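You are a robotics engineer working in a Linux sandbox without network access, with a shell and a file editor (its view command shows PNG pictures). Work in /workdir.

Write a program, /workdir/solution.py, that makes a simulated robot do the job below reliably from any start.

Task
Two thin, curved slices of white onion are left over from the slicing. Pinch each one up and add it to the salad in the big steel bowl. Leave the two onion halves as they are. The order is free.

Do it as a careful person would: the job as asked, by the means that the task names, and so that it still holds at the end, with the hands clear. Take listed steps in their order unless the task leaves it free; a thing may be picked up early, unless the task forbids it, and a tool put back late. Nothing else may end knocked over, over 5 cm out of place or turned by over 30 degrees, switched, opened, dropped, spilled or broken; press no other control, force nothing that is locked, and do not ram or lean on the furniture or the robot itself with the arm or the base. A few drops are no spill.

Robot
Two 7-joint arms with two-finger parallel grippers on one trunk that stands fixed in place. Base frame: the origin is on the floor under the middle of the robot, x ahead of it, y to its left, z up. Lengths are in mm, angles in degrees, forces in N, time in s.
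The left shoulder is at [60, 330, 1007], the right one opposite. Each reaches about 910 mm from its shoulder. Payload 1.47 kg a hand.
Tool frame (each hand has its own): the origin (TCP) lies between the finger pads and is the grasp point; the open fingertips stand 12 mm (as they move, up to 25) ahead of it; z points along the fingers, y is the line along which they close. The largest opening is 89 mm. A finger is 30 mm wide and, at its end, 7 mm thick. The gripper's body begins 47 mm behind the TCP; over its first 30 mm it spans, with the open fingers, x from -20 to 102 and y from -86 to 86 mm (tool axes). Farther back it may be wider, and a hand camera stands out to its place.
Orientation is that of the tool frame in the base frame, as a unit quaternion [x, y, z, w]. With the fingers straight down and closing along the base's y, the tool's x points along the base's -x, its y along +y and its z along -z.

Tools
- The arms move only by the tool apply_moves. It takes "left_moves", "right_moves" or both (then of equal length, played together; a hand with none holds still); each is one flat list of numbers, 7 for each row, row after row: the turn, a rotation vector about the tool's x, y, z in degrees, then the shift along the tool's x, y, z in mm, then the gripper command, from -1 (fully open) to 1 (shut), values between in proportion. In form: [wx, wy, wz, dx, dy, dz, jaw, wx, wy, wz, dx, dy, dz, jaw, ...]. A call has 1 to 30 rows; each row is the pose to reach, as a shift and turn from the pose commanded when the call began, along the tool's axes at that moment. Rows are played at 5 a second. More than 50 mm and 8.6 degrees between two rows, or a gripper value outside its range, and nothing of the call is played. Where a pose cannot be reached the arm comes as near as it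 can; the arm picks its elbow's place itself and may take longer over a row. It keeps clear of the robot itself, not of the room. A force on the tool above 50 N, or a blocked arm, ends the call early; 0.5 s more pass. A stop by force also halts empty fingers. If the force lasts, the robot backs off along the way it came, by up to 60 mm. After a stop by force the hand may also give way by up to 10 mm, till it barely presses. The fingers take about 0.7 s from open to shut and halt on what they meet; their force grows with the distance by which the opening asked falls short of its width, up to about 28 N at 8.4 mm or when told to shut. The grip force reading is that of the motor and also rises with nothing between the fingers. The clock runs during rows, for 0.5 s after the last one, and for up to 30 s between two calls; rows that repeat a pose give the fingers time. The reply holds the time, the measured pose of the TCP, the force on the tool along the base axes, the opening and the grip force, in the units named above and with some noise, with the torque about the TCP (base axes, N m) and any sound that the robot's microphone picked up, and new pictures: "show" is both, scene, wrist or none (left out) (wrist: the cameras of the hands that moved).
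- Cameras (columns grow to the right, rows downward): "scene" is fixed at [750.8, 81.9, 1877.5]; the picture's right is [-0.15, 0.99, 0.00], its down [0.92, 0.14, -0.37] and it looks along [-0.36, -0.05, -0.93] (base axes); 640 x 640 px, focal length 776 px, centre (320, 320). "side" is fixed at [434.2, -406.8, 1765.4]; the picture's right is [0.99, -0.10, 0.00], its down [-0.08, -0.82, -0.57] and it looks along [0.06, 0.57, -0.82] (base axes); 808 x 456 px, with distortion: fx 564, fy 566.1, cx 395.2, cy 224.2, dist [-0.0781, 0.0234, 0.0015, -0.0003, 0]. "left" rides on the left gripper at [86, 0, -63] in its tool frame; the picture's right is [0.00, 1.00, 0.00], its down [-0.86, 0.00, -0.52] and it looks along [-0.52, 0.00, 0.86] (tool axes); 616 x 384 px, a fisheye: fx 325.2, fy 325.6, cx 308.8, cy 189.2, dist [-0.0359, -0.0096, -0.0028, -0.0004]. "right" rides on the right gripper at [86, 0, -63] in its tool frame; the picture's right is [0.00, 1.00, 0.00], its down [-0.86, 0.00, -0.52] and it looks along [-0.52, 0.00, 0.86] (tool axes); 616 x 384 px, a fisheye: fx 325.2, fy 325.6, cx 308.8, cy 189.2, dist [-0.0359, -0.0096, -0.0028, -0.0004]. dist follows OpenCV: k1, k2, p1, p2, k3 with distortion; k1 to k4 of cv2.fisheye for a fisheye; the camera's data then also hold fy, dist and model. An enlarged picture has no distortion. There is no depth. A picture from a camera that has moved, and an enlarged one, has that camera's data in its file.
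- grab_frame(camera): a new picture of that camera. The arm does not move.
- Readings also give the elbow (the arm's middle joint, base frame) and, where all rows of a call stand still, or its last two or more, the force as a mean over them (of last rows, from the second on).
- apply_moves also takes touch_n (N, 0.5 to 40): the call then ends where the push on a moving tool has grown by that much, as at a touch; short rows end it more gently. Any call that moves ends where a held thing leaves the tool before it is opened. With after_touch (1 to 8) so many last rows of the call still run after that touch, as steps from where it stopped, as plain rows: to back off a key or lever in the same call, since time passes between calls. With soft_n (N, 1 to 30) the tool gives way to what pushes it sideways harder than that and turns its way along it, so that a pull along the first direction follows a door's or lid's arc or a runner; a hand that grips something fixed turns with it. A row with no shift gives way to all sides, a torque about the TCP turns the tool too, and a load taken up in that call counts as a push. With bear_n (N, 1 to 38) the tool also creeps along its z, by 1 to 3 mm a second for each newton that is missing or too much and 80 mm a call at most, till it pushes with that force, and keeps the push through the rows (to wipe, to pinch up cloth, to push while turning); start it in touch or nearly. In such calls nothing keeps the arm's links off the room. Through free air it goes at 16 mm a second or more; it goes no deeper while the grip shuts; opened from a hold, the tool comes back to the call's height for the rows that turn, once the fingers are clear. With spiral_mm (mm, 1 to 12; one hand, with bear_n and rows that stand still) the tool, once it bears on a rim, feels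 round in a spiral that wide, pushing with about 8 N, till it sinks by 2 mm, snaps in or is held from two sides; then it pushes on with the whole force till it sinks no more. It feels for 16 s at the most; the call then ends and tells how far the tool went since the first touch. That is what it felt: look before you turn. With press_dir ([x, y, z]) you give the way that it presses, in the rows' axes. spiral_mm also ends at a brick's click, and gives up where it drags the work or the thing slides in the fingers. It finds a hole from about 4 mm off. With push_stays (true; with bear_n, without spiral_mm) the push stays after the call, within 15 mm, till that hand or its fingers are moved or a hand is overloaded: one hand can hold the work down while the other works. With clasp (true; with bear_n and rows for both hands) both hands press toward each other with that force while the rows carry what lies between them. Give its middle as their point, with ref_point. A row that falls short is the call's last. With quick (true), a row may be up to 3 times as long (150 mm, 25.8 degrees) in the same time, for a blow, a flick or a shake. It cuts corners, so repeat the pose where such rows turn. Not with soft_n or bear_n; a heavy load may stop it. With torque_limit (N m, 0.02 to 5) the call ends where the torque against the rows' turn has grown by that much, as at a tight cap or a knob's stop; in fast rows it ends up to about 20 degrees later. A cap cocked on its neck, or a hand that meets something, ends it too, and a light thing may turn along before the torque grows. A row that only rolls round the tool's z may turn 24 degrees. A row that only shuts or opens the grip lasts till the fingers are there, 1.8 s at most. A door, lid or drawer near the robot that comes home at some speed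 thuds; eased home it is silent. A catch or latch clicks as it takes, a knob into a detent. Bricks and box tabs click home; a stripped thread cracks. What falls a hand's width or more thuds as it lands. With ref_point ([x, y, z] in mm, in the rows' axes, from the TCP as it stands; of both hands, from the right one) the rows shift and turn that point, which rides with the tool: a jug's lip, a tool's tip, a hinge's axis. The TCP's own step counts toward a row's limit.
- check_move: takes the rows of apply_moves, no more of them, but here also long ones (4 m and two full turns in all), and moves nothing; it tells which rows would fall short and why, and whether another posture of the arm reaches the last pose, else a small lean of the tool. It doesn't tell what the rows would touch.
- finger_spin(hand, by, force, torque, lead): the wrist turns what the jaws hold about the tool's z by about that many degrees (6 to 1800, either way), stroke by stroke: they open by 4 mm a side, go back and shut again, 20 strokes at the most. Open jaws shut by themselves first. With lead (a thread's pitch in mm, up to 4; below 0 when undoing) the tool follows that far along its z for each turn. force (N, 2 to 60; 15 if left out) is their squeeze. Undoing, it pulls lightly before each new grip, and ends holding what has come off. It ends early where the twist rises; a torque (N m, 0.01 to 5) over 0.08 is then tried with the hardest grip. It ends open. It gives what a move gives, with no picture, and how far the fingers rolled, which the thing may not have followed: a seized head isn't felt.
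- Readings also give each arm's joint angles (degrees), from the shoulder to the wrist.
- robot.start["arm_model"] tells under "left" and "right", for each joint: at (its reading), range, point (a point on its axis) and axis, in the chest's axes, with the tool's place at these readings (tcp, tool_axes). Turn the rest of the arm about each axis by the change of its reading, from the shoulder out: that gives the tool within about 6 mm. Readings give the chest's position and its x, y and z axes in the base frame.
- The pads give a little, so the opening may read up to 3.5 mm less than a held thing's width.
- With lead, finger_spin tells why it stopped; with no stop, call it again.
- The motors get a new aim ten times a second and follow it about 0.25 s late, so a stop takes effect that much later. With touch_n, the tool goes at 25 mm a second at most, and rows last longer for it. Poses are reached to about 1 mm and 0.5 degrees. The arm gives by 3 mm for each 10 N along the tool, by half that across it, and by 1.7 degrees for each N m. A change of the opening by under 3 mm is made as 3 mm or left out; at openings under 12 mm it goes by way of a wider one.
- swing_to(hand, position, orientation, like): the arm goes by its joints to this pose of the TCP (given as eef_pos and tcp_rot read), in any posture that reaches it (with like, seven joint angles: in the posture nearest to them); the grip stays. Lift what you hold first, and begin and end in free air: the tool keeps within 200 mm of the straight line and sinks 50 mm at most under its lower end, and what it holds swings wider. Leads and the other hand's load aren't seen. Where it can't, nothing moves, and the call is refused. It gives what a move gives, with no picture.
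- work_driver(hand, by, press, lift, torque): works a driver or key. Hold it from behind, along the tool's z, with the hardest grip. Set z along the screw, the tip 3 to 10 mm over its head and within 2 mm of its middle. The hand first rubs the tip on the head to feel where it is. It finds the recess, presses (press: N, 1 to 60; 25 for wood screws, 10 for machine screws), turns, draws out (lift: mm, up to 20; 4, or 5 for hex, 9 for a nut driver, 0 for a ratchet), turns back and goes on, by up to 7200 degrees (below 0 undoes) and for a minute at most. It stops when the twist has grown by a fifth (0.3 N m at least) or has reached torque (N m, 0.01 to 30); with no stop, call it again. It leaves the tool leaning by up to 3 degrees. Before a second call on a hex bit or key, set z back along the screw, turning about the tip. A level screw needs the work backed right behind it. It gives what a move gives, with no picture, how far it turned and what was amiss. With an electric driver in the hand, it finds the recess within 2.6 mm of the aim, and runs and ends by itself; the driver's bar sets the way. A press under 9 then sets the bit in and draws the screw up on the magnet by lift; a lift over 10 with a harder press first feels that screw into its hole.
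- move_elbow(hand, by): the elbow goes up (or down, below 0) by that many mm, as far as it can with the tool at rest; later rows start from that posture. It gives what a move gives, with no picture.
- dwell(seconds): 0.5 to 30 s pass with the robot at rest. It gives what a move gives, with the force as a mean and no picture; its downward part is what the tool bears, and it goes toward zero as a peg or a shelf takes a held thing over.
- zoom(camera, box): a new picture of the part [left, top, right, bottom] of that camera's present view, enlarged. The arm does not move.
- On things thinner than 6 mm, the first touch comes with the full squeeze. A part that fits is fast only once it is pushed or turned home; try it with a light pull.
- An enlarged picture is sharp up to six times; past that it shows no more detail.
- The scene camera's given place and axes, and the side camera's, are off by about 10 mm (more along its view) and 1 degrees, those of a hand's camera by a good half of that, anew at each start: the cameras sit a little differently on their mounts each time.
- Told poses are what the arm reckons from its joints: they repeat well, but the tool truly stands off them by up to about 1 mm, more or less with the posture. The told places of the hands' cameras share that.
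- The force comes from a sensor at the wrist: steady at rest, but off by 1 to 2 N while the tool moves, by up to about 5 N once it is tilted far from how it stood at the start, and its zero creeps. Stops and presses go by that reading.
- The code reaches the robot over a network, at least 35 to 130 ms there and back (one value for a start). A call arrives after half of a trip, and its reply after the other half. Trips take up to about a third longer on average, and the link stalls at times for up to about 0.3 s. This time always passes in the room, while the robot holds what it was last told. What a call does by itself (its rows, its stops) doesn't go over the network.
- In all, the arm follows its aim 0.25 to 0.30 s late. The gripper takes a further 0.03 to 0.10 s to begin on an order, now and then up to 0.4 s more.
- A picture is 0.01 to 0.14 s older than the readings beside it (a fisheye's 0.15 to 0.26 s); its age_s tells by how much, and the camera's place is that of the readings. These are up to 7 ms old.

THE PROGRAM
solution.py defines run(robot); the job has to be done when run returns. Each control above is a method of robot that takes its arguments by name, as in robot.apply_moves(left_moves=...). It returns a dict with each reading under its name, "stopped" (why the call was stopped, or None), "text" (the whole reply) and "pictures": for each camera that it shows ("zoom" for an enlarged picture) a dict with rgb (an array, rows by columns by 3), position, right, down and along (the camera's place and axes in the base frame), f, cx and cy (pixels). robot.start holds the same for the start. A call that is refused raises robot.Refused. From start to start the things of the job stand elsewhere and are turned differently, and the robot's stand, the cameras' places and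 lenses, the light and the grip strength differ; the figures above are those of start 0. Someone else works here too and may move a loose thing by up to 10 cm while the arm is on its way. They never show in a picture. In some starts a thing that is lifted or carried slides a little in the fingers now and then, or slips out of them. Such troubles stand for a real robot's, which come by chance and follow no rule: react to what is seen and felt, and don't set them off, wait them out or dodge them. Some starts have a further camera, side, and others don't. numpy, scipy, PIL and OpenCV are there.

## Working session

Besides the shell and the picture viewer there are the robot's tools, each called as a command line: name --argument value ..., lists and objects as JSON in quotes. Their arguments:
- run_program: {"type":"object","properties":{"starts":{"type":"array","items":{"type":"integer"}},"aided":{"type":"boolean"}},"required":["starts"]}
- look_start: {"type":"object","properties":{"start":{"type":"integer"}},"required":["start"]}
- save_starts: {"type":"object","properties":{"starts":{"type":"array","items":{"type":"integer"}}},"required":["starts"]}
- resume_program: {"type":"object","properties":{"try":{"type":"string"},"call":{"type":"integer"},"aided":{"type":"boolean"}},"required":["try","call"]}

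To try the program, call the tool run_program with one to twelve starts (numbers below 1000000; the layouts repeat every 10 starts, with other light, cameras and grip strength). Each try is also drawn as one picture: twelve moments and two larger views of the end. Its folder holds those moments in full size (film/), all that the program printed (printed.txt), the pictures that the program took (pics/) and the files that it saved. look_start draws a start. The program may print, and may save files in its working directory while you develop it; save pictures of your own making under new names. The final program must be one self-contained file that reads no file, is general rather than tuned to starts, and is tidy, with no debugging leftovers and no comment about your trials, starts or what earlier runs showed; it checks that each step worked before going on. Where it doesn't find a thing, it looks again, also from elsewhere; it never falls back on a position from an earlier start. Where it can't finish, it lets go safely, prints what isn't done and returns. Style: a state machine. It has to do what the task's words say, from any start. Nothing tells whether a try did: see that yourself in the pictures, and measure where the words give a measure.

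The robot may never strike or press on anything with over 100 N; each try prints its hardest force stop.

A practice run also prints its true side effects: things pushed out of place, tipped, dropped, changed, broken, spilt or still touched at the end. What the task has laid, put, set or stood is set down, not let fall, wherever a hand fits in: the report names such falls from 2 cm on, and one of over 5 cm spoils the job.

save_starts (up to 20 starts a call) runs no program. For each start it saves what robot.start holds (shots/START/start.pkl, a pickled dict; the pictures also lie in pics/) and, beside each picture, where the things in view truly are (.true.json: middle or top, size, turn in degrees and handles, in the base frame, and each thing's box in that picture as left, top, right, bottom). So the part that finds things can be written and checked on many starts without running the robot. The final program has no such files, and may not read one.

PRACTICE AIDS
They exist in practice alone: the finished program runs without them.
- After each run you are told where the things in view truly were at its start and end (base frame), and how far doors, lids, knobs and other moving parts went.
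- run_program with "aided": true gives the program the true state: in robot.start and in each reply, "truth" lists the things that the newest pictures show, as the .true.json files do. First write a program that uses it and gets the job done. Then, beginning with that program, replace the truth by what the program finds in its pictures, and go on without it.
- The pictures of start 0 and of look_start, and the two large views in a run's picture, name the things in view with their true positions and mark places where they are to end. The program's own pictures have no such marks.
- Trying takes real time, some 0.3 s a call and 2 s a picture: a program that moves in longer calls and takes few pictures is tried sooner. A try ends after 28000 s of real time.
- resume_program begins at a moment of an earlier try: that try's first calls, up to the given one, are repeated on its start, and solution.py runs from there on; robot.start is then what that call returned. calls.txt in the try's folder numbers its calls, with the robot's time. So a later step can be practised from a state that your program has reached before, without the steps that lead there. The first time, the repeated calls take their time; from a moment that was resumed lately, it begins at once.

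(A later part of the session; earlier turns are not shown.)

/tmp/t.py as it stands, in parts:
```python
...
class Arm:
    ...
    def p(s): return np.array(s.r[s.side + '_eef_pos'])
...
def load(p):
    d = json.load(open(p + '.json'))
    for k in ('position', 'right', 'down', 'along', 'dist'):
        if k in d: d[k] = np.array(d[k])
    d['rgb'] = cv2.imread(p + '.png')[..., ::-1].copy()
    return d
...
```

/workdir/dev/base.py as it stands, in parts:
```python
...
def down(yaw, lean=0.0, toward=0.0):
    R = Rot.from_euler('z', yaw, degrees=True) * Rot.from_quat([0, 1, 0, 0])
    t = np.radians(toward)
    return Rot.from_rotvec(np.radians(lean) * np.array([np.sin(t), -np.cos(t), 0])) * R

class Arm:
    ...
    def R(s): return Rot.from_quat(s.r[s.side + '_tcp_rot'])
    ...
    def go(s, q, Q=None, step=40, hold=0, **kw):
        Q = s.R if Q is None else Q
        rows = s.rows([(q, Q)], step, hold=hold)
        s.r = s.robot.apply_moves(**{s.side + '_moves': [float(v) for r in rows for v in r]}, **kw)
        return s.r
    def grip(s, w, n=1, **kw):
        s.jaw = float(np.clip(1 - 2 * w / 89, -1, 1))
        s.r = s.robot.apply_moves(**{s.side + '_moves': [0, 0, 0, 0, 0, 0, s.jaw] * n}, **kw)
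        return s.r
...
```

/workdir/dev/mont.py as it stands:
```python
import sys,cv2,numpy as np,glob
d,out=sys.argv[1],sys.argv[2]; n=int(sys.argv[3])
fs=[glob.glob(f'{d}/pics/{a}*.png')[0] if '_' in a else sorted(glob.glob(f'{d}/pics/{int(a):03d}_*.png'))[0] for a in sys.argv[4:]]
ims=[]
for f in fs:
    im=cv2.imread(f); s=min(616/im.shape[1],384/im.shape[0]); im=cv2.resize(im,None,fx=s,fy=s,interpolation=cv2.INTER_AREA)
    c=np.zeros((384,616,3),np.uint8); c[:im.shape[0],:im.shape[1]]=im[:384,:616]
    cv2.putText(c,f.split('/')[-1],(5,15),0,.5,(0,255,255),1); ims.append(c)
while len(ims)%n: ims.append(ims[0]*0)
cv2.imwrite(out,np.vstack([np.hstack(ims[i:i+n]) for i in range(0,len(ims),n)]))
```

run_program --starts '[4]' --aided true

```text
start 4: the program ran to its end; ended at 25 s after 17 calls; force stops 0; side effects: none; picture: runs/006_start4/film.png
truly, at the start (base frame, mm): slice of onion middle [619.0, -209.0, 883.0], turned -110.0 degrees; big steel salad bowl middle [440.0, 70.0, 929.0], turned -90.0 degrees; slice of onion middle [623.0, -74.0, 883.0], turned 112.0 degrees; slice of tomato middle [365.0, 74.0, 921.0], turned -80.0 degrees; slice of tomato middle [409.0, 97.0, 919.0], turned -89.0 degrees; slice of tomato middle [374.0, 75.0, 916.0], turned -90.0 degrees; slice of tomato middle [441.0, 86.0, 918.0], turned -89.0 degrees; strip of chilli middle [427.0, 119.0, 916.0], turned -74.0 degrees; slice of tomato middle [395.0, 69.0, 910.0], turned -90.0 degrees; slice of tomato middle [415.0, 29.0, 917.0], turned -91.0 degrees; slice of tomato middle [387.0, -8.0, 926.0], turned -90.0 degrees; slice of tomato middle [430.0, 134.0, 919.0], turned -88.0 degrees; strip of chilli middle [365.0, 24.0, 918.0], turned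 -78.0 degrees; slice of tomato middle [406.0, 107.0, 911.0], turned -89.0 degrees; strip of chilli middle [436.0, 108.0, 914.0], turned -92.0 degrees; pinch of chopped herbs middle [363.0, 60.0, 917.0], turned -88.0 degrees
truly, at the end (base frame, mm): slice of onion middle [625.0, -213.0, 883.0], turned -96.0 degrees; big steel salad bowl middle [440.0, 70.0, 929.0], turned -90.0 degrees; slice of onion middle [623.0, -74.0, 883.0], turned 112.0 degrees; half onion middle [734.0, -215.0, 895.0], turned -90.0 degrees; half onion middle [726.0, -124.0, 895.0], turned -90.0 degrees; pale blue saucer middle [655.0, -319.0, 891.0], turned -90.0 degrees; red cutting mat middle [730.0, -114.0, 881.0], turned -92.0 degrees; scrap of coriander leaf middle [628.0, -31.0, 883.0], turned -90.0 degrees; flake of onion skin middle [580.0, -27.0, 881.0], turned -90.0 degrees; strip of chilli middle [783.0, -318.0, 896.0], turned -88.0 degrees; lilac dish of chilli strips middle [784.0, -328.0, 890.0], turned -90.0 degrees; strip of chilli middle [790.0, -321.0, 895.0], turned -89.0 degrees; scrap of coriander leaf middle [708.0, 4.0, 884.0], turned -90.0 degrees; strip of chilli middle [807.0, -333.0, 901.0], turned -90.0 degrees; strip of chilli middle [807.0, -337.0, 899.0], turned -91.0 degrees; slice of tomato middle [365.0, 74.0, 921.0], turned -80.0 degrees
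w 30.0 g 0.0 [ 624.8 -197.6  924.8] [-0.4, 0.0, 0.1]  []
       [([619.0, -209.0, 883.0], -110.0, 0, [881.0, 885.0]), ([730.0, -114.0, 881.0], -92.0, 0, [880.0, 881.0])]
touch 14.1 w 30.0 g 0.0 [ 624.7 -198.2  906.5] [-0.2, 0.4, 1.0] stopped in row 8 (right hand): the force on the tool changed by as much as was asked; the commanded pose now lies on the row's line, as far along as the tool got []
       [([619.0, -209.0, 883.0], -110.0, 0, [881.0, 885.0]), ([730.0, -114.0, 881.0], -92.0, 0, [880.0, 881.0])]
raised 15.0 w 30.0 g 0.0 [ 624.5 -198.5  907.4] [-0.1, 0.0, 0.2]  []
       [([619.0, -209.0, 883.0], -110.0, 0, [881.0, 885.0]), ([730.0, -114.0, 881.0], -92.0, 0, [880.0, 881.0])]
grip 11 16.0 w 11.5 g 1.9 [ 625.5 -197.7  907.5] [0.0, 0.0, 0.6]  []
       [([625.0, -213.0, 883.0], -96.0, 0, [881.0, 885.0]), ([730.0, -114.0, 881.0], -92.0, 0, [880.0, 881.0])]
open 17.0 w 24.4 g 0.0 [ 625.4 -197.8  907.5] [-0.2, 0.0, 0.1]  []
       [([625.0, -213.0, 883.0], -96.0, 0, [881.0, 885.0]), ([730.0, -114.0, 881.0], -92.0, 0, [880.0, 881.0])]
grip 10 17.9 w 10.9 g 9.8 [ 625.4 -197.8  907.5] [-0.3, -0.1, 0.2]  []
       [([625.0, -213.0, 883.0], -96.0, 0, [881.0, 886.0]), ([730.0, -114.0, 881.0], -92.0, 0, [880.0, 881.0])]
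open 18.9 w 24.4 g 0.1 [ 625.4 -197.8  907.5] [-0.2, 0.0, 0.1]  []
       [([625.0, -213.0, 883.0], -96.0, 0, [881.0, 885.0]), ([730.0, -114.0, 881.0], -92.0, 0, [880.0, 881.0])]
grip 9.5 19.9 w 10.9 g 4.5 [ 625.4 -197.8  907.5] [-0.3, -0.1, 0.1]  []
       [([625.0, -213.0, 884.0], -96.0, 0, [881.0, 886.0]), ([730.0, -114.0, 881.0], -92.0, 0, [880.0, 881.0])]
open 21.2 w 23.5 g 0.1 [ 625.4 -197.8  907.5] [-0.3, 0.0, 0.1]  []
       [([625.0, -213.0, 883.0], -96.0, 0, [881.0, 885.0]), ([730.0, -114.0, 881.0], -92.0, 0, [880.0, 881.0])]
grip 9 22.2 w 10.9 g 3.9 [ 625.4 -197.8  907.5] [-0.2, 0.0, 0.0]  []
       [([625.0, -213.0, 884.0], -96.0, 0, [881.0, 886.0]), ([730.0, -114.0, 881.0], -92.0, 0, [880.0, 881.0])]
open 23.2 w 23.5 g 0.1 [ 625.4 -197.8  907.5] [-0.3, 0.0, 0.1]  []
       [([625.0, -213.0, 883.0], -96.0, 0, [881.0, 885.0]), ([730.0, -114.0, 881.0], -92.0, 0, [880.0, 881.0])]
grip 10 24.1 w 10.9 g 3.4 [ 625.4 -197.8  907.5] [-0.2, 0.1, 0.1]  []
       [([625.0, -213.0, 884.0], -96.0, 0, [881.0, 886.0]), ([730.0, -114.0, 881.0], -92.0, 0, [880.0, 881.0])]
open 25.1 w 23.5 g 0.0 [ 625.4 -197.8  907.5] [-0.3, 0.0, 0.2]  []
       [([625.0, -213.0, 883.0], -96.0, 0, [881.0, 885.0]), ([730.0, -114.0, 881.0], -92.0, 0, [880.0, 881.0])]
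```

```bash
cd /workdir; d=$(ls -d runs/* | tail -1); cut -c1-250 $d/printed.txt; python3 dev/mont.py $d v/a.png 3 $(ls $d/pics | grep 'right.png' | sed -n 3,11p | sed 's/.png//')
```

```text
hover 11.9 w 30.0 g 0.0 [ 624.8 -197.6  924.8] [-0.4, 0.0, 0.1]  []
       [([619.0, -209.0, 883.0], -110.0, 0, [881.0, 885.0]), ([730.0, -114.0, 881.0], -92.0, 0, [880.0, 881.0])]
touch 14.1 w 30.0 g 0.0 [ 624.7 -198.2  906.5] [-0.2, 0.4, 1.0] stopped in row 8 (right hand): the force on the tool changed by as much as was asked; the commanded pose now lies on the row's line, as far along as the tool got []
       [([619.0, -209.0, 883.0], -110.0, 0, [881.0, 885.0]), ([730.0, -114.0, 881.0], -92.0, 0, [880.0, 881.0])]
raised 15.0 w 30.0 g 0.0 [ 624.5 -198.5  907.4] [-0.1, 0.0, 0.2]  []
       [([619.0, -209.0, 883.0], -110.0, 0, [881.0, 885.0]), ([730.0, -114.0, 881.0], -92.0, 0, [880.0, 881.0])]
grip 11 16.0 w 11.5 g 1.9 [ 625.5 -197.7  907.5] [0.0, 0.0, 0.6]  []
       [([625.0, -213.0, 883.0], -96.0, 0, [881.0, 885.0]), ([730.0, -114.0, 881.0], -92.0, 0, [880.0, 881.0])]
open 17.0 w 24.4 g 0.0 [ 625.4 -197.8  907.5] [-0.2, 0.0, 0.1]  []
       [([625.0, -213.0, 883.0], -96.0, 0, [881.0, 885.0]), ([730.0, -114.0, 881.0], -92.0, 0, [880.0, 881.0])]
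grip 10 17.9 w 10.9 g 9.8 [ 625.4 -197.8  907.5] [-0.3, -0.1, 0.2]  []
       [([625.0, -213.0, 883.0], -96.0, 0, [881.0, 886.0]), ([730.0, -114.0, 881.0], -92.0, 0, [880.0, 881.0])]
open 18.9 w 24.4 g 0.1 [ 625.4 -197.8  907.5] [-0.2, 0.0, 0.1]  []
       [([625.0, -213.0, 883.0], -96.0, 0, [881.0, 885.0]), ([730.0, -114.0, 881.0], -92.0, 0, [880.0, 881.0])]
grip 9.5 19.9 w 10.9 g 4.5 [ 625.4 -197.8  907.5] [-0.3, -0.1, 0.1]  []
       [([625.0, -213.0, 884.0], -96.0, 0, [881.0, 886.0]), ([730.0, -114.0, 881.0], -92.0, 0, [880.0, 881.0])]
open 21.2 w 23.5 g 0.1 [ 625.4 -197.8  907.5] [-0.3, 0.0, 0.1]  []
       [([625.0, -213.0, 883.0], -96.0, 0, [881.0, 885.0]), ([730.0, -114.0, 881.0], -92.0, 0, [880.0, 881.0])]
grip 9 22.2 w 10.9 g 3.9 [ 625.4 -197.8  907.5] [-0.2, 0.0, 0.0]  []
       [([625.0, -213.0, 884.0], -96.0, 0, [881.0, 886.0]), ([730.0, -114.0, 881.0], -92.0, 0, [880.0, 881.0])]
open 23.2 w 23.5 g 0.1 [ 625.4 -197.8  907.5] [-0.3, 0.0, 0.1]  []
       [([625.0, -213.0, 883.0], -96.0, 0, [881.0, 885.0]), ([730.0, -114.0, 881.0], -92.0, 0, [880.0, 881.0])]
grip 10 24.1 w 10.9 g 3.4 [ 625.4 -197.8  907.5] [-0.2, 0.1, 0.1]  []
       [([625.0, -213.0, 884.0], -96.0, 0, [881.0, 886.0]), ([730.0, -114.0, 881.0], -92.0, 0, [880.0, 881.0])]
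open 25.1 w 23.5 g 0.0 [ 625.4 -197.8  907.5] [-0.3, 0.0, 0.2]  []
       [([625.0, -213.0, 883.0], -96.0, 0, [881.0, 885.0]), ([730.0, -114.0, 881.0], -92.0, 0, [880.0, 881.0])]
```

View /workdir/v/a.png

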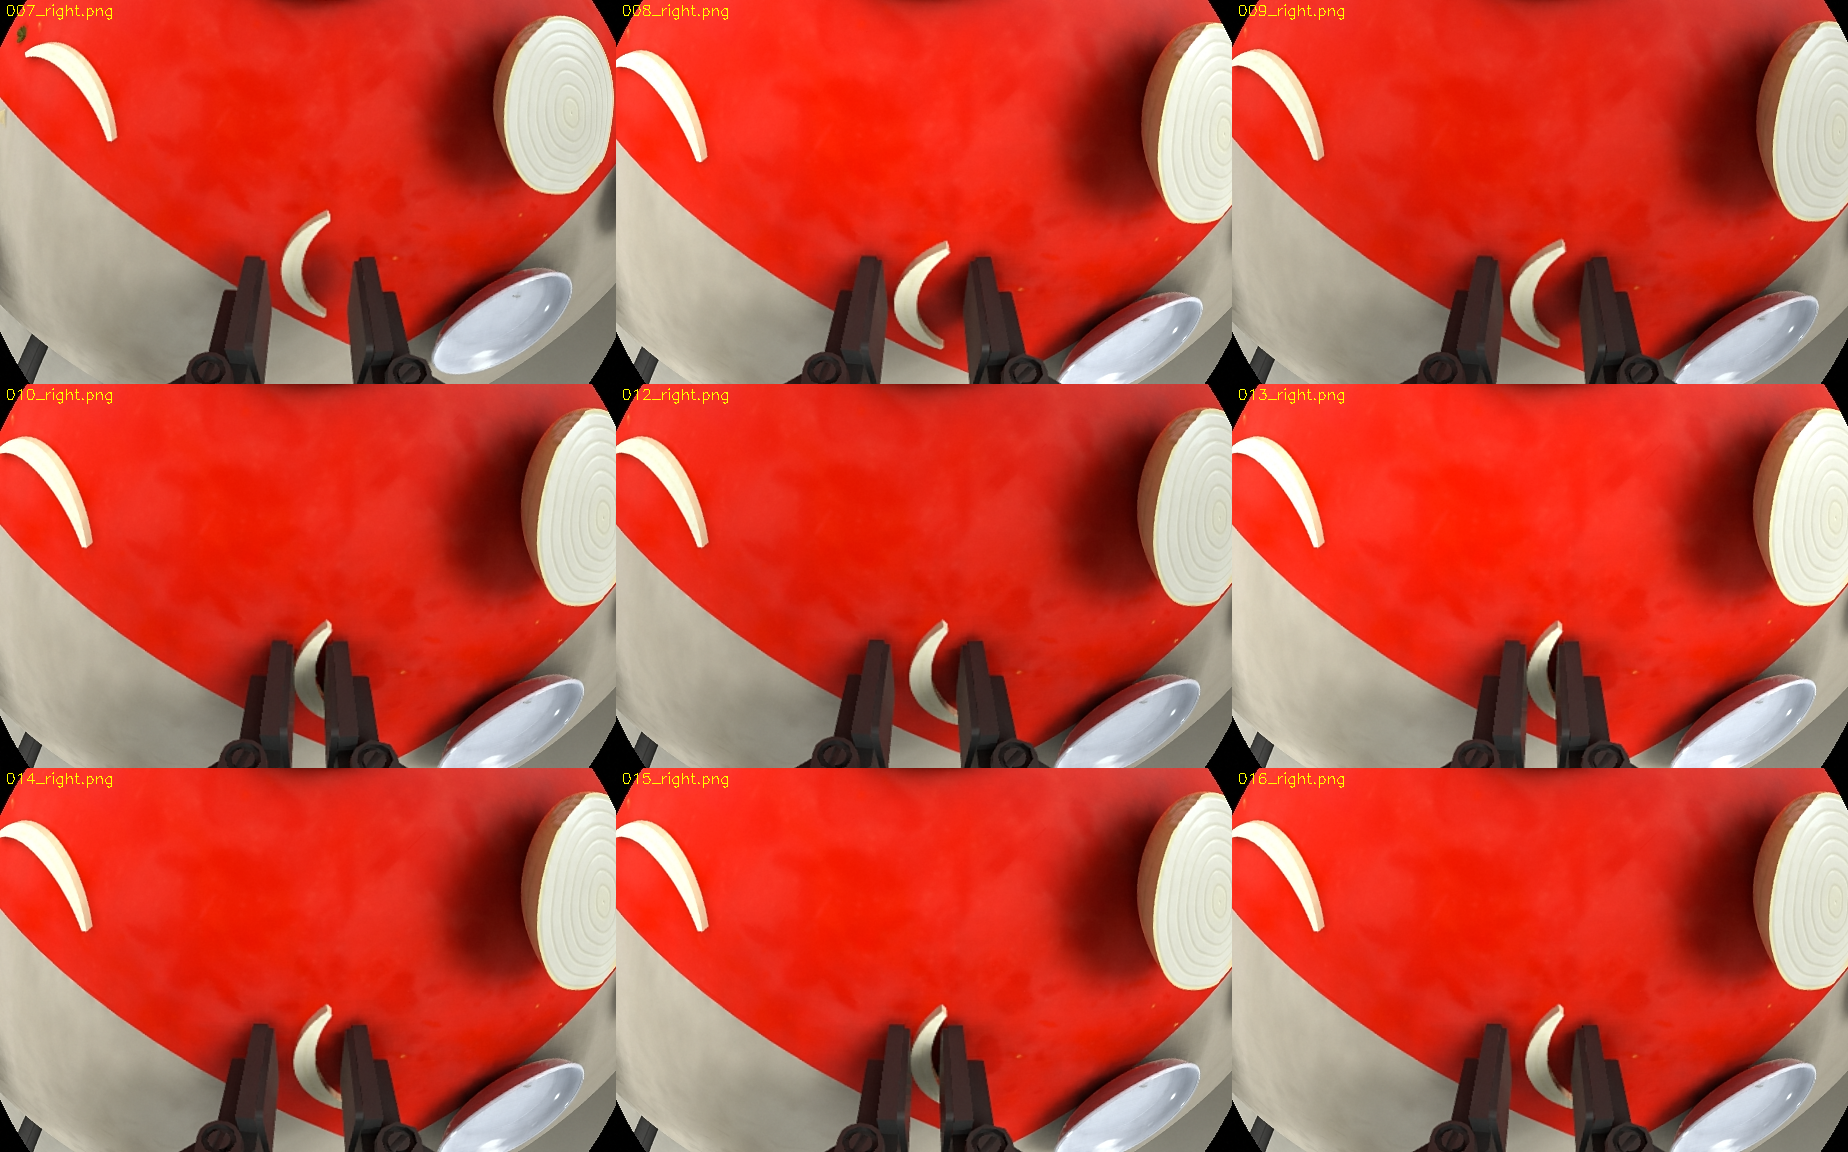

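```bash
cd /workdir; cat > dev/e6.py <<'E'
def run(robot):
    L, A = Arm(robot, 'left'), Arm(robot, 'right')
    T = robot.start['truth']
    sl = sorted([t['centre'] for t in T if t['name'] == 'slice of onion'], key=lambda c: c[1])
    c = np.array(sl[0]); out = []
    def snap(tag):
        r = robot.grab_frame(camera='right'); p = r['pictures']['right']
        out.append(dict(tag=tag, pic=p, p=A.p, q=A.R.as_quat(), w=A.r['right_width'], truth=r.get('truth')))
    L.go([280, 420, 1250])
    A.go([480, -80, 1200], down(-10, -15, 20)); snap('survey')
    A.go([c[0] - 70, c[1], 1020], down(-15)); snap('look')
    A.go([c[0] - 40, c[1] + 30, 960], down(-15)); snap('look')
    A.go([c[0] - 20, c[1], 980], down(-100)); snap('look')
    A.go([c[0] - 20, c[1], 980], down(-190)); snap('look')
    A.grip(28)
    A.go([c[0], c[1], 930], down(-190)); snap('hover')
    A.go([c[0], c[1], 930], down(-100)); snap('hover')
    A.go([c[0], c[1], 930], down(-15)); snap('hover')
    A.go([c[0] - 70, c[1], 1000], down(-15))
    for w in np.arange(12.5, 8.9, -0.25):
        A.grip(w + 4); a = A.r['right_width']; A.grip(w); b = A.r['right_width']; A.grip(28); c_ = A.r['right_width']; A.grip(w); print(w, a, b, c_, A.r['right_width'])
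    pickle.dump(dict(start={k: v for k, v in robot.start.items()}, views=out), open('views.pkl', 'wb'))
E
cat dev/base.py dev/cam.py dev/e6.py > solution.py
```

```text
(no output)
```

run_program --starts '[0,1,2,3,4,5]' --aided true

```text
start 0: the program ran to its end; ended at 92 s after 79 calls; force stops 0; side effects: none; picture: runs/007_start0/film.png
truly, at the start (base frame, mm): slice of onion middle [686.0, -123.0, 883.0], turned 59.0 degrees; big steel salad bowl middle [490.0, 170.0, 929.0], turned -90.0 degrees; slice of onion middle [686.0, -30.0, 883.0], turned -32.0 degrees; slice of tomato middle [415.0, 174.0, 921.0], turned -80.0 degrees; slice of tomato middle [424.0, 175.0, 916.0], turned -90.0 degrees; strip of chilli middle [415.0, 124.0, 918.0], turned -78.0 degrees; slice of tomato middle [437.0, 92.0, 926.0], turned -90.0 degrees; pinch of chopped herbs middle [413.0, 160.0, 917.0], turned -88.0 degrees; slice of tomato middle [459.0, 197.0, 919.0], turned -89.0 degrees; slice of tomato middle [445.0, 169.0, 910.0], turned -90.0 degrees; slice of tomato middle [443.0, 118.0, 914.0], turned -92.0 degrees; pinch of chopped herbs middle [423.0, 206.0, 915.0], turned -91.0 degrees; slice of tomato middle [465.0, 129.0, 917.0], turned -91.0 degrees; slice of tomato middle [456.0, 207.0, 911.0], turned -89.0 degrees; pinch of chopped herbs middle [434.0, 126.0, 903.0], turned -90.0 degrees; strip of chilli middle [477.0, 219.0, 916.0], turned -74.0 degrees
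truly, at the end (base frame, mm): slice of onion middle [686.0, -123.0, 883.0], turned 59.0 degrees; big steel salad bowl middle [490.0, 170.0, 929.0], turned -90.0 degrees; slice of onion middle [686.0, -30.0, 883.0], turned -32.0 degrees; pale blue saucer middle [705.0, -219.0, 891.0], turned -90.0 degrees; half onion middle [784.0, -115.0, 895.0], turned -90.0 degrees; half onion middle [776.0, -24.0, 895.0], turned -90.0 degrees; flake of onion skin middle [630.0, 73.0, 881.0], turned -90.0 degrees; red cutting mat middle [780.0, -14.0, 881.0], turned -92.0 degrees; scrap of coriander leaf middle [678.0, 69.0, 883.0], turned -90.0 degrees; top drawer middle [589.0, -115.0, 764.0], slid to 0.0 (shut 0.0, open 475.0); crumb of minced pork middle [502.0, 88.0, 914.0], turned -87.0 degrees; strip of chilli middle [833.0, -218.0, 896.0], turned -88.0 degrees; strip of chilli middle [499.0, 91.0, 909.0], turned -73.0 degrees; strip of chilli middle [840.0, -221.0, 895.0], turned -89.0 degrees; lilac dish of chilli strips middle [834.0, -228.0, 890.0], turned -90.0 degrees; pinch of chopped herbs middle [532.0, 112.0, 903.0], turned -90.0 degrees
truly, parts that move: top drawer slides from 0 (shut) to 475 (open) mm: 0 at the start, 0 to 0 on the way, 0 at the end
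12.5 16.8 12.0 28.0 12.0
12.25 16.0 12.0 28.0 12.0
12.0 16.0 12.0 28.0 12.0
11.75 16.0 12.0 28.0 12.0
11.5 16.0 12.0 28.0 12.0
11.25 14.8 10.8 28.0 10.8
11.0 14.8 10.8 28.0 10.8
10.75 14.8 10.8 28.0 10.8
10.5 14.8 10.8 28.0 10.8
10.25 14.0 10.0 28.0 9.6
10.0 13.6 9.6 27.6 9.2
9.75 13.2 8.8 28.0 9.6
9.5 13.6 9.6 27.6 9.2
9.25 13.2 10.0 28.0 10.0
9.0 13.2 8.0 28.0 8.4

start 1: the program ran to its end; ended at 88 s after 79 calls; force stops 0; side effects: none; picture: runs/007_start1/film.png
truly, at the start (base frame, mm): slice of onion middle [690.0, -100.0, 883.0], turned -90.0 degrees; big steel salad bowl middle [467.0, 176.0, 929.0], turned 8.0 degrees; slice of onion middle [690.0, -20.0, 883.0], turned -90.0 degrees; slice of tomato middle [405.0, 157.0, 919.0], turned 10.0 degrees; strip of chilli middle [395.0, 197.0, 917.0], turned 13.0 degrees; strip of chilli middle [410.0, 189.0, 919.0], turned 17.0 degrees; slice of tomato middle [396.0, 163.0, 915.0], turned 10.0 degrees; strip of chilli middle [399.0, 203.0, 916.0], turned 16.0 degrees; strip of chilli middle [420.0, 156.0, 916.0], turned 24.0 degrees; strip of chilli middle [418.0, 198.0, 917.0], turned 1.0 degrees; strip of chilli middle [436.0, 193.0, 917.0], turned 9.0 degrees; strip of chilli middle [430.0, 166.0, 914.0], turned 6.0 degrees; slice of tomato middle [405.0, 195.0, 911.0], turned 5.0 degrees; slice of tomato middle [444.0, 142.0, 919.0], turned 9.0 degrees; strip of chilli middle [445.0, 192.0, 917.0], turned 19.0 degrees; slice of tomato middle [423.0, 165.0, 910.0], turned 8.0 degrees
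truly, at the end (base frame, mm): slice of onion middle [690.0, -100.0, 883.0], turned -90.0 degrees; big steel salad bowl middle [467.0, 176.0, 929.0], turned 8.0 degrees; slice of onion middle [690.0, -20.0, 883.0], turned -90.0 degrees; pale blue saucer middle [705.0, -219.0, 891.0], turned -90.0 degrees; half onion middle [784.0, -115.0, 895.0], turned -90.0 degrees; half onion middle [776.0, -24.0, 895.0], turned -90.0 degrees; flake of onion skin middle [630.0, 73.0, 881.0], turned -90.0 degrees; scrap of coriander leaf middle [678.0, 69.0, 883.0], turned -90.0 degrees; red cutting mat middle [780.0, -14.0, 881.0], turned -92.0 degrees; top drawer middle [589.0, -115.0, 764.0], slid to 0.0 (shut 0.0, open 475.0); strip of chilli middle [523.0, 108.0, 918.0], turned 20.0 degrees; scrap of coriander leaf middle [713.0, 102.0, 883.0], turned -90.0 degrees; slice of tomato middle [552.0, 134.0, 926.0], turned 8.0 degrees; slice of tomato middle [474.0, 101.0, 921.0], turned 18.0 degrees; pinch of chopped herbs middle [487.0, 101.0, 917.0], turned 10.0 degrees; slice of tomato middle [525.0, 137.0, 914.0], turned 6.0 degrees
truly, parts that move: top drawer slides from 0 (shut) to 475 (open) mm: 0 at the start, 0 to 0 on the way, 0 at the end
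12.5 16.8 12.8 27.6 12.8
12.25 15.6 12.0 27.6 12.0
12.0 15.6 11.5 27.6 11.5
11.75 15.6 11.5 27.6 11.5
11.5 15.6 11.5 27.6 11.5
11.25 14.8 10.8 27.6 10.8
11.0 14.8 10.8 27.6 10.8
10.75 14.8 10.8 27.6 10.8
10.5 14.8 10.8 27.6 10.8
10.25 13.7 9.6 27.6 10.8
10.0 13.7 9.6 28.3 10.3
9.75 13.7 8.8 28.1 10.0
9.5 13.9 9.6 27.6 9.6
9.25 13.7 9.2 28.3 8.4
9.0 12.4 9.2 28.1 8.4

start 2: the program ran to its end; ended at 85 s after 79 calls; force stops 0; side effects: none; picture: runs/007_start2/film.png
truly, at the start (base frame, mm): slice of onion middle [649.0, -218.0, 883.0], turned -64.0 degrees; big steel salad bowl middle [402.0, 73.0, 929.0], turned 180.0 degrees; slice of onion middle [644.0, -92.0, 883.0], turned 39.0 degrees; strip of chilli middle [376.0, 42.0, 922.0], turned 180.0 degrees; slice of tomato middle [324.0, 126.0, 926.0], turned -180.0 degrees; slice of tomato middle [361.0, 99.0, 917.0], turned 179.0 degrees; slice of tomato middle [418.0, 72.0, 918.0], turned -179.0 degrees; strip of chilli middle [422.0, 54.0, 917.0], turned -169.0 degrees; slice of tomato middle [430.0, 103.0, 919.0], turned -179.0 degrees; slice of tomato middle [389.0, 44.0, 916.0], turned -180.0 degrees; strip of chilli middle [368.0, 63.0, 913.0], turned -173.0 degrees; strip of chilli middle [430.0, 52.0, 917.0], turned -180.0 degrees; slice of tomato middle [407.0, 148.0, 921.0], turned -170.0 degrees; slice of tomato middle [400.0, 72.0, 911.0], turned 180.0 degrees; slice of tomato middle [350.0, 120.0, 914.0], turned 178.0 degrees; slice of tomato middle [408.0, 139.0, 916.0], turned -180.0 degrees
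truly, at the end (base frame, mm): slice of onion middle [649.0, -218.0, 883.0], turned -64.0 degrees; big steel salad bowl middle [402.0, 73.0, 929.0], turned 180.0 degrees; slice of onion middle [644.0, -92.0, 883.0], turned 39.0 degrees; pale blue saucer middle [655.0, -319.0, 891.0], turned -90.0 degrees; half onion middle [734.0, -215.0, 895.0], turned -90.0 degrees; half onion middle [726.0, -124.0, 895.0], turned -90.0 degrees; red cutting mat middle [730.0, -114.0, 881.0], turned -92.0 degrees; flake of onion skin middle [580.0, -27.0, 881.0], turned -90.0 degrees; scrap of coriander leaf middle [628.0, -31.0, 883.0], turned -90.0 degrees; strip of chilli middle [783.0, -318.0, 896.0], turned -88.0 degrees; strip of chilli middle [790.0, -320.0, 895.0], turned -89.0 degrees; lilac dish of chilli strips middle [784.0, -327.0, 890.0], turned -90.0 degrees; scrap of coriander leaf middle [663.0, 2.0, 883.0], turned -90.0 degrees; strip of chilli middle [807.0, -333.0, 901.0], turned -90.0 degrees; strip of chilli middle [807.0, -337.0, 899.0], turned -91.0 degrees; scrap of coriander leaf middle [708.0, 4.0, 884.0], turned -90.0 degrees
12.5 16.8 12.8 27.6 12.8
12.25 15.6 11.6 27.6 11.6
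12.0 15.6 11.6 27.6 11.6
11.75 15.6 11.6 27.6 11.6
11.5 15.6 11.6 27.6 11.6
11.25 14.8 10.8 27.6 10.8
11.0 14.8 10.8 27.6 10.8
10.75 14.8 10.8 27.6 10.8
10.5 14.8 10.8 27.6 10.8
10.25 13.6 9.6 27.6 10.4
10.0 13.6 9.2 28.4 10.4
9.75 13.2 10.4 28.4 10.4
9.5 13.2 8.4 27.6 9.2
9.25 13.2 8.4 28.4 8.8
9.0 12.8 9.6 27.6 8.8

start 3: the program ran to its end; ended at 87 s after 79 calls; force stops 0; side effects: none; picture: runs/007_start3/film.png
truly, at the start (base frame, mm): slice of onion middle [611.0, -217.0, 883.0], turned 108.0 degrees; big steel salad bowl middle [440.0, 70.0, 929.0], turned -90.0 degrees; slice of onion middle [661.0, -86.0, 883.0], turned -95.0 degrees; slice of tomato middle [365.0, 74.0, 921.0], turned -80.0 degrees; slice of tomato middle [409.0, 98.0, 919.0], turned -89.0 degrees; slice of tomato middle [430.0, 134.0, 919.0], turned -88.0 degrees; slice of tomato middle [374.0, 75.0, 916.0], turned -90.0 degrees; strip of chilli middle [427.0, 119.0, 916.0], turned -74.0 degrees; slice of tomato middle [406.0, 107.0, 911.0], turned -89.0 degrees; slice of tomato middle [441.0, 86.0, 918.0], turned -89.0 degrees; strip of chilli middle [436.0, 108.0, 914.0], turned -92.0 degrees; slice of tomato middle [437.0, 142.0, 915.0], turned -88.0 degrees; strip of chilli middle [461.0, 124.0, 919.0], turned -81.0 degrees; pinch of chopped herbs middle [373.0, 106.0, 915.0], turned -91.0 degrees; slice of tomato middle [395.0, 69.0, 910.0], turned -90.0 degrees; strip of chilli middle [459.0, 90.0, 917.0], turned -79.0 degrees
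truly, at the end (base frame, mm): slice of onion middle [611.0, -217.0, 883.0], turned 108.0 degrees; big steel salad bowl middle [440.0, 70.0, 929.0], turned -90.0 degrees; slice of onion middle [661.0, -86.0, 883.0], turned -95.0 degrees; pale blue saucer middle [655.0, -319.0, 891.0], turned -90.0 degrees; half onion middle [734.0, -215.0, 895.0], turned -90.0 degrees; flake of onion skin middle [580.0, -27.0, 881.0], turned -90.0 degrees; half onion middle [726.0, -124.0, 895.0], turned -90.0 degrees; scrap of coriander leaf middle [628.0, -31.0, 883.0], turned -90.0 degrees; crumb of minced pork middle [452.0, -12.0, 914.0], turned -87.0 degrees; strip of chilli middle [449.0, -9.0, 909.0], turned -73.0 degrees; red cutting mat middle [730.0, -114.0, 881.0], turned -92.0 degrees; pinch of chopped herbs middle [482.0, 12.0, 903.0], turned -90.0 degrees; pinch of chopped herbs middle [446.0, 4.0, 903.0], turned -90.0 degrees; slice of tomato middle [387.0, -8.0, 926.0], turned -90.0 degrees; scrap of coriander leaf middle [663.0, 2.0, 883.0], turned -90.0 degrees; pinch of chopped herbs middle [408.0, 7.0, 903.0], turned -90.0 degrees
12.5 16.8 12.9 28.1 12.9
12.25 15.8 11.9 28.1 11.9
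12.0 15.8 11.9 28.1 11.9
11.75 15.8 11.9 28.1 11.9
11.5 15.8 11.9 28.1 11.9
11.25 14.9 10.9 28.1 10.9
11.0 14.9 10.9 28.1 10.9
10.75 14.9 10.9 28.1 10.9
10.5 14.9 10.9 28.1 10.9
10.25 13.9 9.6 27.7 9.6
10.0 13.5 9.2 28.4 10.6
9.75 13.2 10.6 28.4 10.6
9.5 13.2 8.2 27.7 9.2
9.25 13.2 8.2 27.7 9.2
9.0 13.2 8.2 27.7 9.2

start 4: the program ran to its end; ended at 88 s after 79 calls; force stops 0; side effects: none; picture: runs/007_start4/film.png
truly, at the start (base frame, mm): slice of onion middle [619.0, -209.0, 883.0], turned -110.0 degrees; big steel salad bowl middle [440.0, 70.0, 929.0], turned -90.0 degrees; slice of onion middle [623.0, -74.0, 883.0], turned 112.0 degrees; slice of tomato middle [365.0, 74.0, 921.0], turned -80.0 degrees; slice of tomato middle [409.0, 97.0, 919.0], turned -89.0 degrees; slice of tomato middle [374.0, 75.0, 916.0], turned -90.0 degrees; slice of tomato middle [441.0, 86.0, 918.0], turned -89.0 degrees; strip of chilli middle [427.0, 119.0, 916.0], turned -74.0 degrees; slice of tomato middle [395.0, 69.0, 910.0], turned -90.0 degrees; slice of tomato middle [415.0, 29.0, 917.0], turned -91.0 degrees; slice of tomato middle [387.0, -8.0, 926.0], turned -90.0 degrees; slice of tomato middle [430.0, 134.0, 919.0], turned -88.0 degrees; strip of chilli middle [365.0, 24.0, 918.0], turned -78.0 degrees; slice of tomato middle [406.0, 107.0, 911.0], turned -89.0 degrees; strip of chilli middle [436.0, 108.0, 914.0], turned -92.0 degrees; pinch of chopped herbs middle [363.0, 60.0, 917.0], turned -88.0 degrees
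truly, at the end (base frame, mm): slice of onion middle [619.0, -209.0, 883.0], turned -110.0 degrees; big steel salad bowl middle [440.0, 70.0, 929.0], turned -90.0 degrees; slice of onion middle [623.0, -74.0, 883.0], turned 112.0 degrees; pale blue saucer middle [655.0, -319.0, 891.0], turned -90.0 degrees; half onion middle [734.0, -215.0, 895.0], turned -90.0 degrees; flake of onion skin middle [580.0, -27.0, 881.0], turned -90.0 degrees; half onion middle [726.0, -124.0, 895.0], turned -90.0 degrees; scrap of coriander leaf middle [628.0, -31.0, 883.0], turned -90.0 degrees; red cutting mat middle [730.0, -114.0, 881.0], turned -92.0 degrees; strip of chilli middle [449.0, -9.0, 909.0], turned -73.0 degrees; pinch of chopped herbs middle [482.0, 12.0, 903.0], turned -90.0 degrees; pinch of chopped herbs middle [446.0, 4.0, 903.0], turned -90.0 degrees; scrap of coriander leaf middle [663.0, 2.0, 883.0], turned -90.0 degrees; slice of tomato middle [387.0, -8.0, 926.0], turned -90.0 degrees; pinch of chopped herbs middle [503.0, 38.0, 903.0], turned -90.0 degrees; pinch of chopped herbs middle [408.0, 7.0, 903.0], turned -90.0 degrees
12.5 16.8 12.9 28.0 12.9
12.25 16.0 12.0 28.0 12.0
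12.0 16.0 12.0 28.0 12.0
11.75 16.0 12.0 28.0 12.0
11.5 16.0 12.0 28.0 12.0
11.25 14.8 10.9 28.0 10.9
11.0 14.8 10.9 28.0 10.9
10.75 14.8 10.9 28.0 10.9
10.5 14.8 10.9 28.0 10.9
10.25 14.0 10.1 28.0 9.5
10.0 13.7 9.5 27.7 9.2
9.75 14.0 10.1 28.0 10.1
9.5 13.2 10.1 28.0 10.1
9.25 13.2 10.1 28.0 10.1
9.0 13.2 8.1 28.0 8.4

start 5: the program ran to its end; ended at 91 s after 79 calls; force stops 0; side effects: none; picture: runs/007_start5/film.png
truly, at the start (base frame, mm): slice of onion middle [690.0, -150.0, 883.0], turned -90.0 degrees; big steel salad bowl middle [485.0, 113.0, 929.0], turned 89.0 degrees; slice of onion middle [677.0, -41.0, 883.0], turned 106.0 degrees; strip of chilli middle [454.0, 139.0, 922.0], turned 90.0 degrees; slice of tomato middle [427.0, 124.0, 911.0], turned 89.0 degrees; slice of tomato middle [456.0, 126.0, 916.0], turned 90.0 degrees; slice of tomato middle [430.0, 76.0, 912.0], turned 89.0 degrees; strip of chilli middle [466.0, 94.0, 917.0], turned 100.0 degrees; strip of chilli middle [464.0, 85.0, 917.0], turned 90.0 degrees; strip of chilli middle [456.0, 68.0, 917.0], turned 82.0 degrees; strip of chilli middle [464.0, 59.0, 919.0], turned 98.0 degrees; strip of chilli middle [448.0, 50.0, 916.0], turned 97.0 degrees; strip of chilli middle [453.0, 45.0, 917.0], turned 94.0 degrees; pinch of chopped herbs middle [419.0, 106.0, 903.0], turned 89.0 degrees; slice of tomato middle [484.0, 97.0, 918.0], turned 91.0 degrees; slice of tomato middle [464.0, 78.0, 912.0], turned 90.0 degrees
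truly, at the end (base frame, mm): slice of onion middle [690.0, -150.0, 883.0], turned -90.0 degrees; big steel salad bowl middle [485.0, 113.0, 929.0], turned 89.0 degrees; slice of onion middle [677.0, -41.0, 883.0], turned 106.0 degrees; pale blue saucer middle [705.0, -269.0, 891.0], turned -90.0 degrees; half onion middle [784.0, -165.0, 895.0], turned -90.0 degrees; half onion middle [776.0, -74.0, 895.0], turned -90.0 degrees; flake of onion skin middle [630.0, 23.0, 881.0], turned -90.0 degrees; scrap of coriander leaf middle [678.0, 19.0, 883.0], turned -90.0 degrees; red cutting mat middle [780.0, -64.0, 881.0], turned -92.0 degrees; top drawer middle [589.0, -165.0, 764.0], slid to 0.0 (shut 0.0, open 475.0); pinch of chopped herbs middle [531.0, 56.0, 910.0], turned 90.0 degrees; slice of tomato middle [487.0, 41.0, 915.0], turned 91.0 degrees; slice of tomato middle [494.0, 49.0, 919.0], turned 91.0 degrees; scrap of coriander leaf middle [713.0, 52.0, 883.0], turned -90.0 degrees; pinch of chopped herbs middle [552.0, 76.0, 915.0], turned 89.0 degrees; strip of chilli middle [498.0, 64.0, 916.0], turned 105.0 degrees
truly, parts that move: top drawer slides from 0 (shut) to 475 (open) mm: 0 at the start, 0 to 0 on the way, 0 at the end
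12.5 16.7 12.9 27.9 12.9
12.25 16.0 11.9 27.9 11.9
12.0 16.0 11.9 27.9 11.9
11.75 16.0 11.9 27.9 11.9
11.5 16.0 11.9 27.9 11.9
11.25 15.0 10.9 27.9 10.9
11.0 15.0 10.9 27.9 10.9
10.75 15.0 10.9 27.9 10.9
10.5 15.0 10.9 27.9 10.9
10.25 13.9 9.5 27.9 9.5
10.0 13.6 9.5 28.6 8.8
9.75 13.9 9.9 27.9 9.9
9.5 12.9 9.9 27.9 9.9
9.25 12.9 9.9 27.9 9.9
9.0 12.9 8.2 27.9 8.2
```

```bash
cd /workdir; ls runs/007_start0; cat dev/base.py dev/cam.py > /tmp/t.py; cat >> /tmp/t.py <<'E'
ims=[]
for s in range(6):
    D=pickle.load(open(f'runs/007_start{s}/views.pkl','rb'))
    ims+= [D['views'][i]['pic']['rgb'][...,::-1] for i in (0,1,5)]
    v=D['views'][1]; R=Rot.from_quat(v['q']); p=v['pic']
    print(R.inv().apply(p['position']-v['p']).round(1), R.inv().apply(p['along']).round(4), R.inv().apply(p['right']).round(4),p['f'],p['cx'],p['cy'],p['dist'])
cv2.imwrite('v/a.png',cv2.resize(np.vstack([np.hstack(ims[i:i+3]) for i in range(0,18,3)]),None,fx=.75,fy=.75,interpolation=cv2.INTER_AREA))
E
python3 /tmp/t.py
```

```text
calls.txt
film
film.png
pics
printed.txt
solution.py
views.pkl
[ 85.2  -0.2 -63.5] [-0.5163  0.001   0.8564] [ 1.2000e-03  1.0001e+00 -6.0000e-04] 325.2 308.8 189.2 [-0.0359 -0.0096 -0.0028 -0.0004]
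[ 86.6  -0.3 -63.5] [-5.175e-01 -1.000e-04  8.558e-01] [-1.1e-03  1.0e+00 -6.0e-04] 325.2 308.8 189.2 [-0.0359 -0.0096 -0.0028 -0.0004]
[ 85.6   0.3 -63.6] [-0.5187  0.0009  0.8549] [-9.0e-04  1.0e+00 -1.7e-03] 325.2 308.8 189.2 [-0.0359 -0.0096 -0.0028 -0.0004]
[ 85.6   0.  -63.1] [-0.516   0.0019  0.8565] [ 5.000e-04  9.999e-01 -2.000e-03] 325.2 308.8 189.2 [-0.0359 -0.0096 -0.0028 -0.0004]
[ 86.3   0.6 -63.2] [-5.182e-01 -7.000e-04  8.552e-01] [-3.e-04  1.e+00  7.e-04] 325.2 308.8 189.2 [-0.0359 -0.0096 -0.0028 -0.0004]
[ 85.8  -0.8 -63.5] [-0.5177  0.      0.8556] [0.0019 1.     0.0011] 325.2 308.8 189.2 [-0.0359 -0.0096 -0.0028 -0.0004]
```

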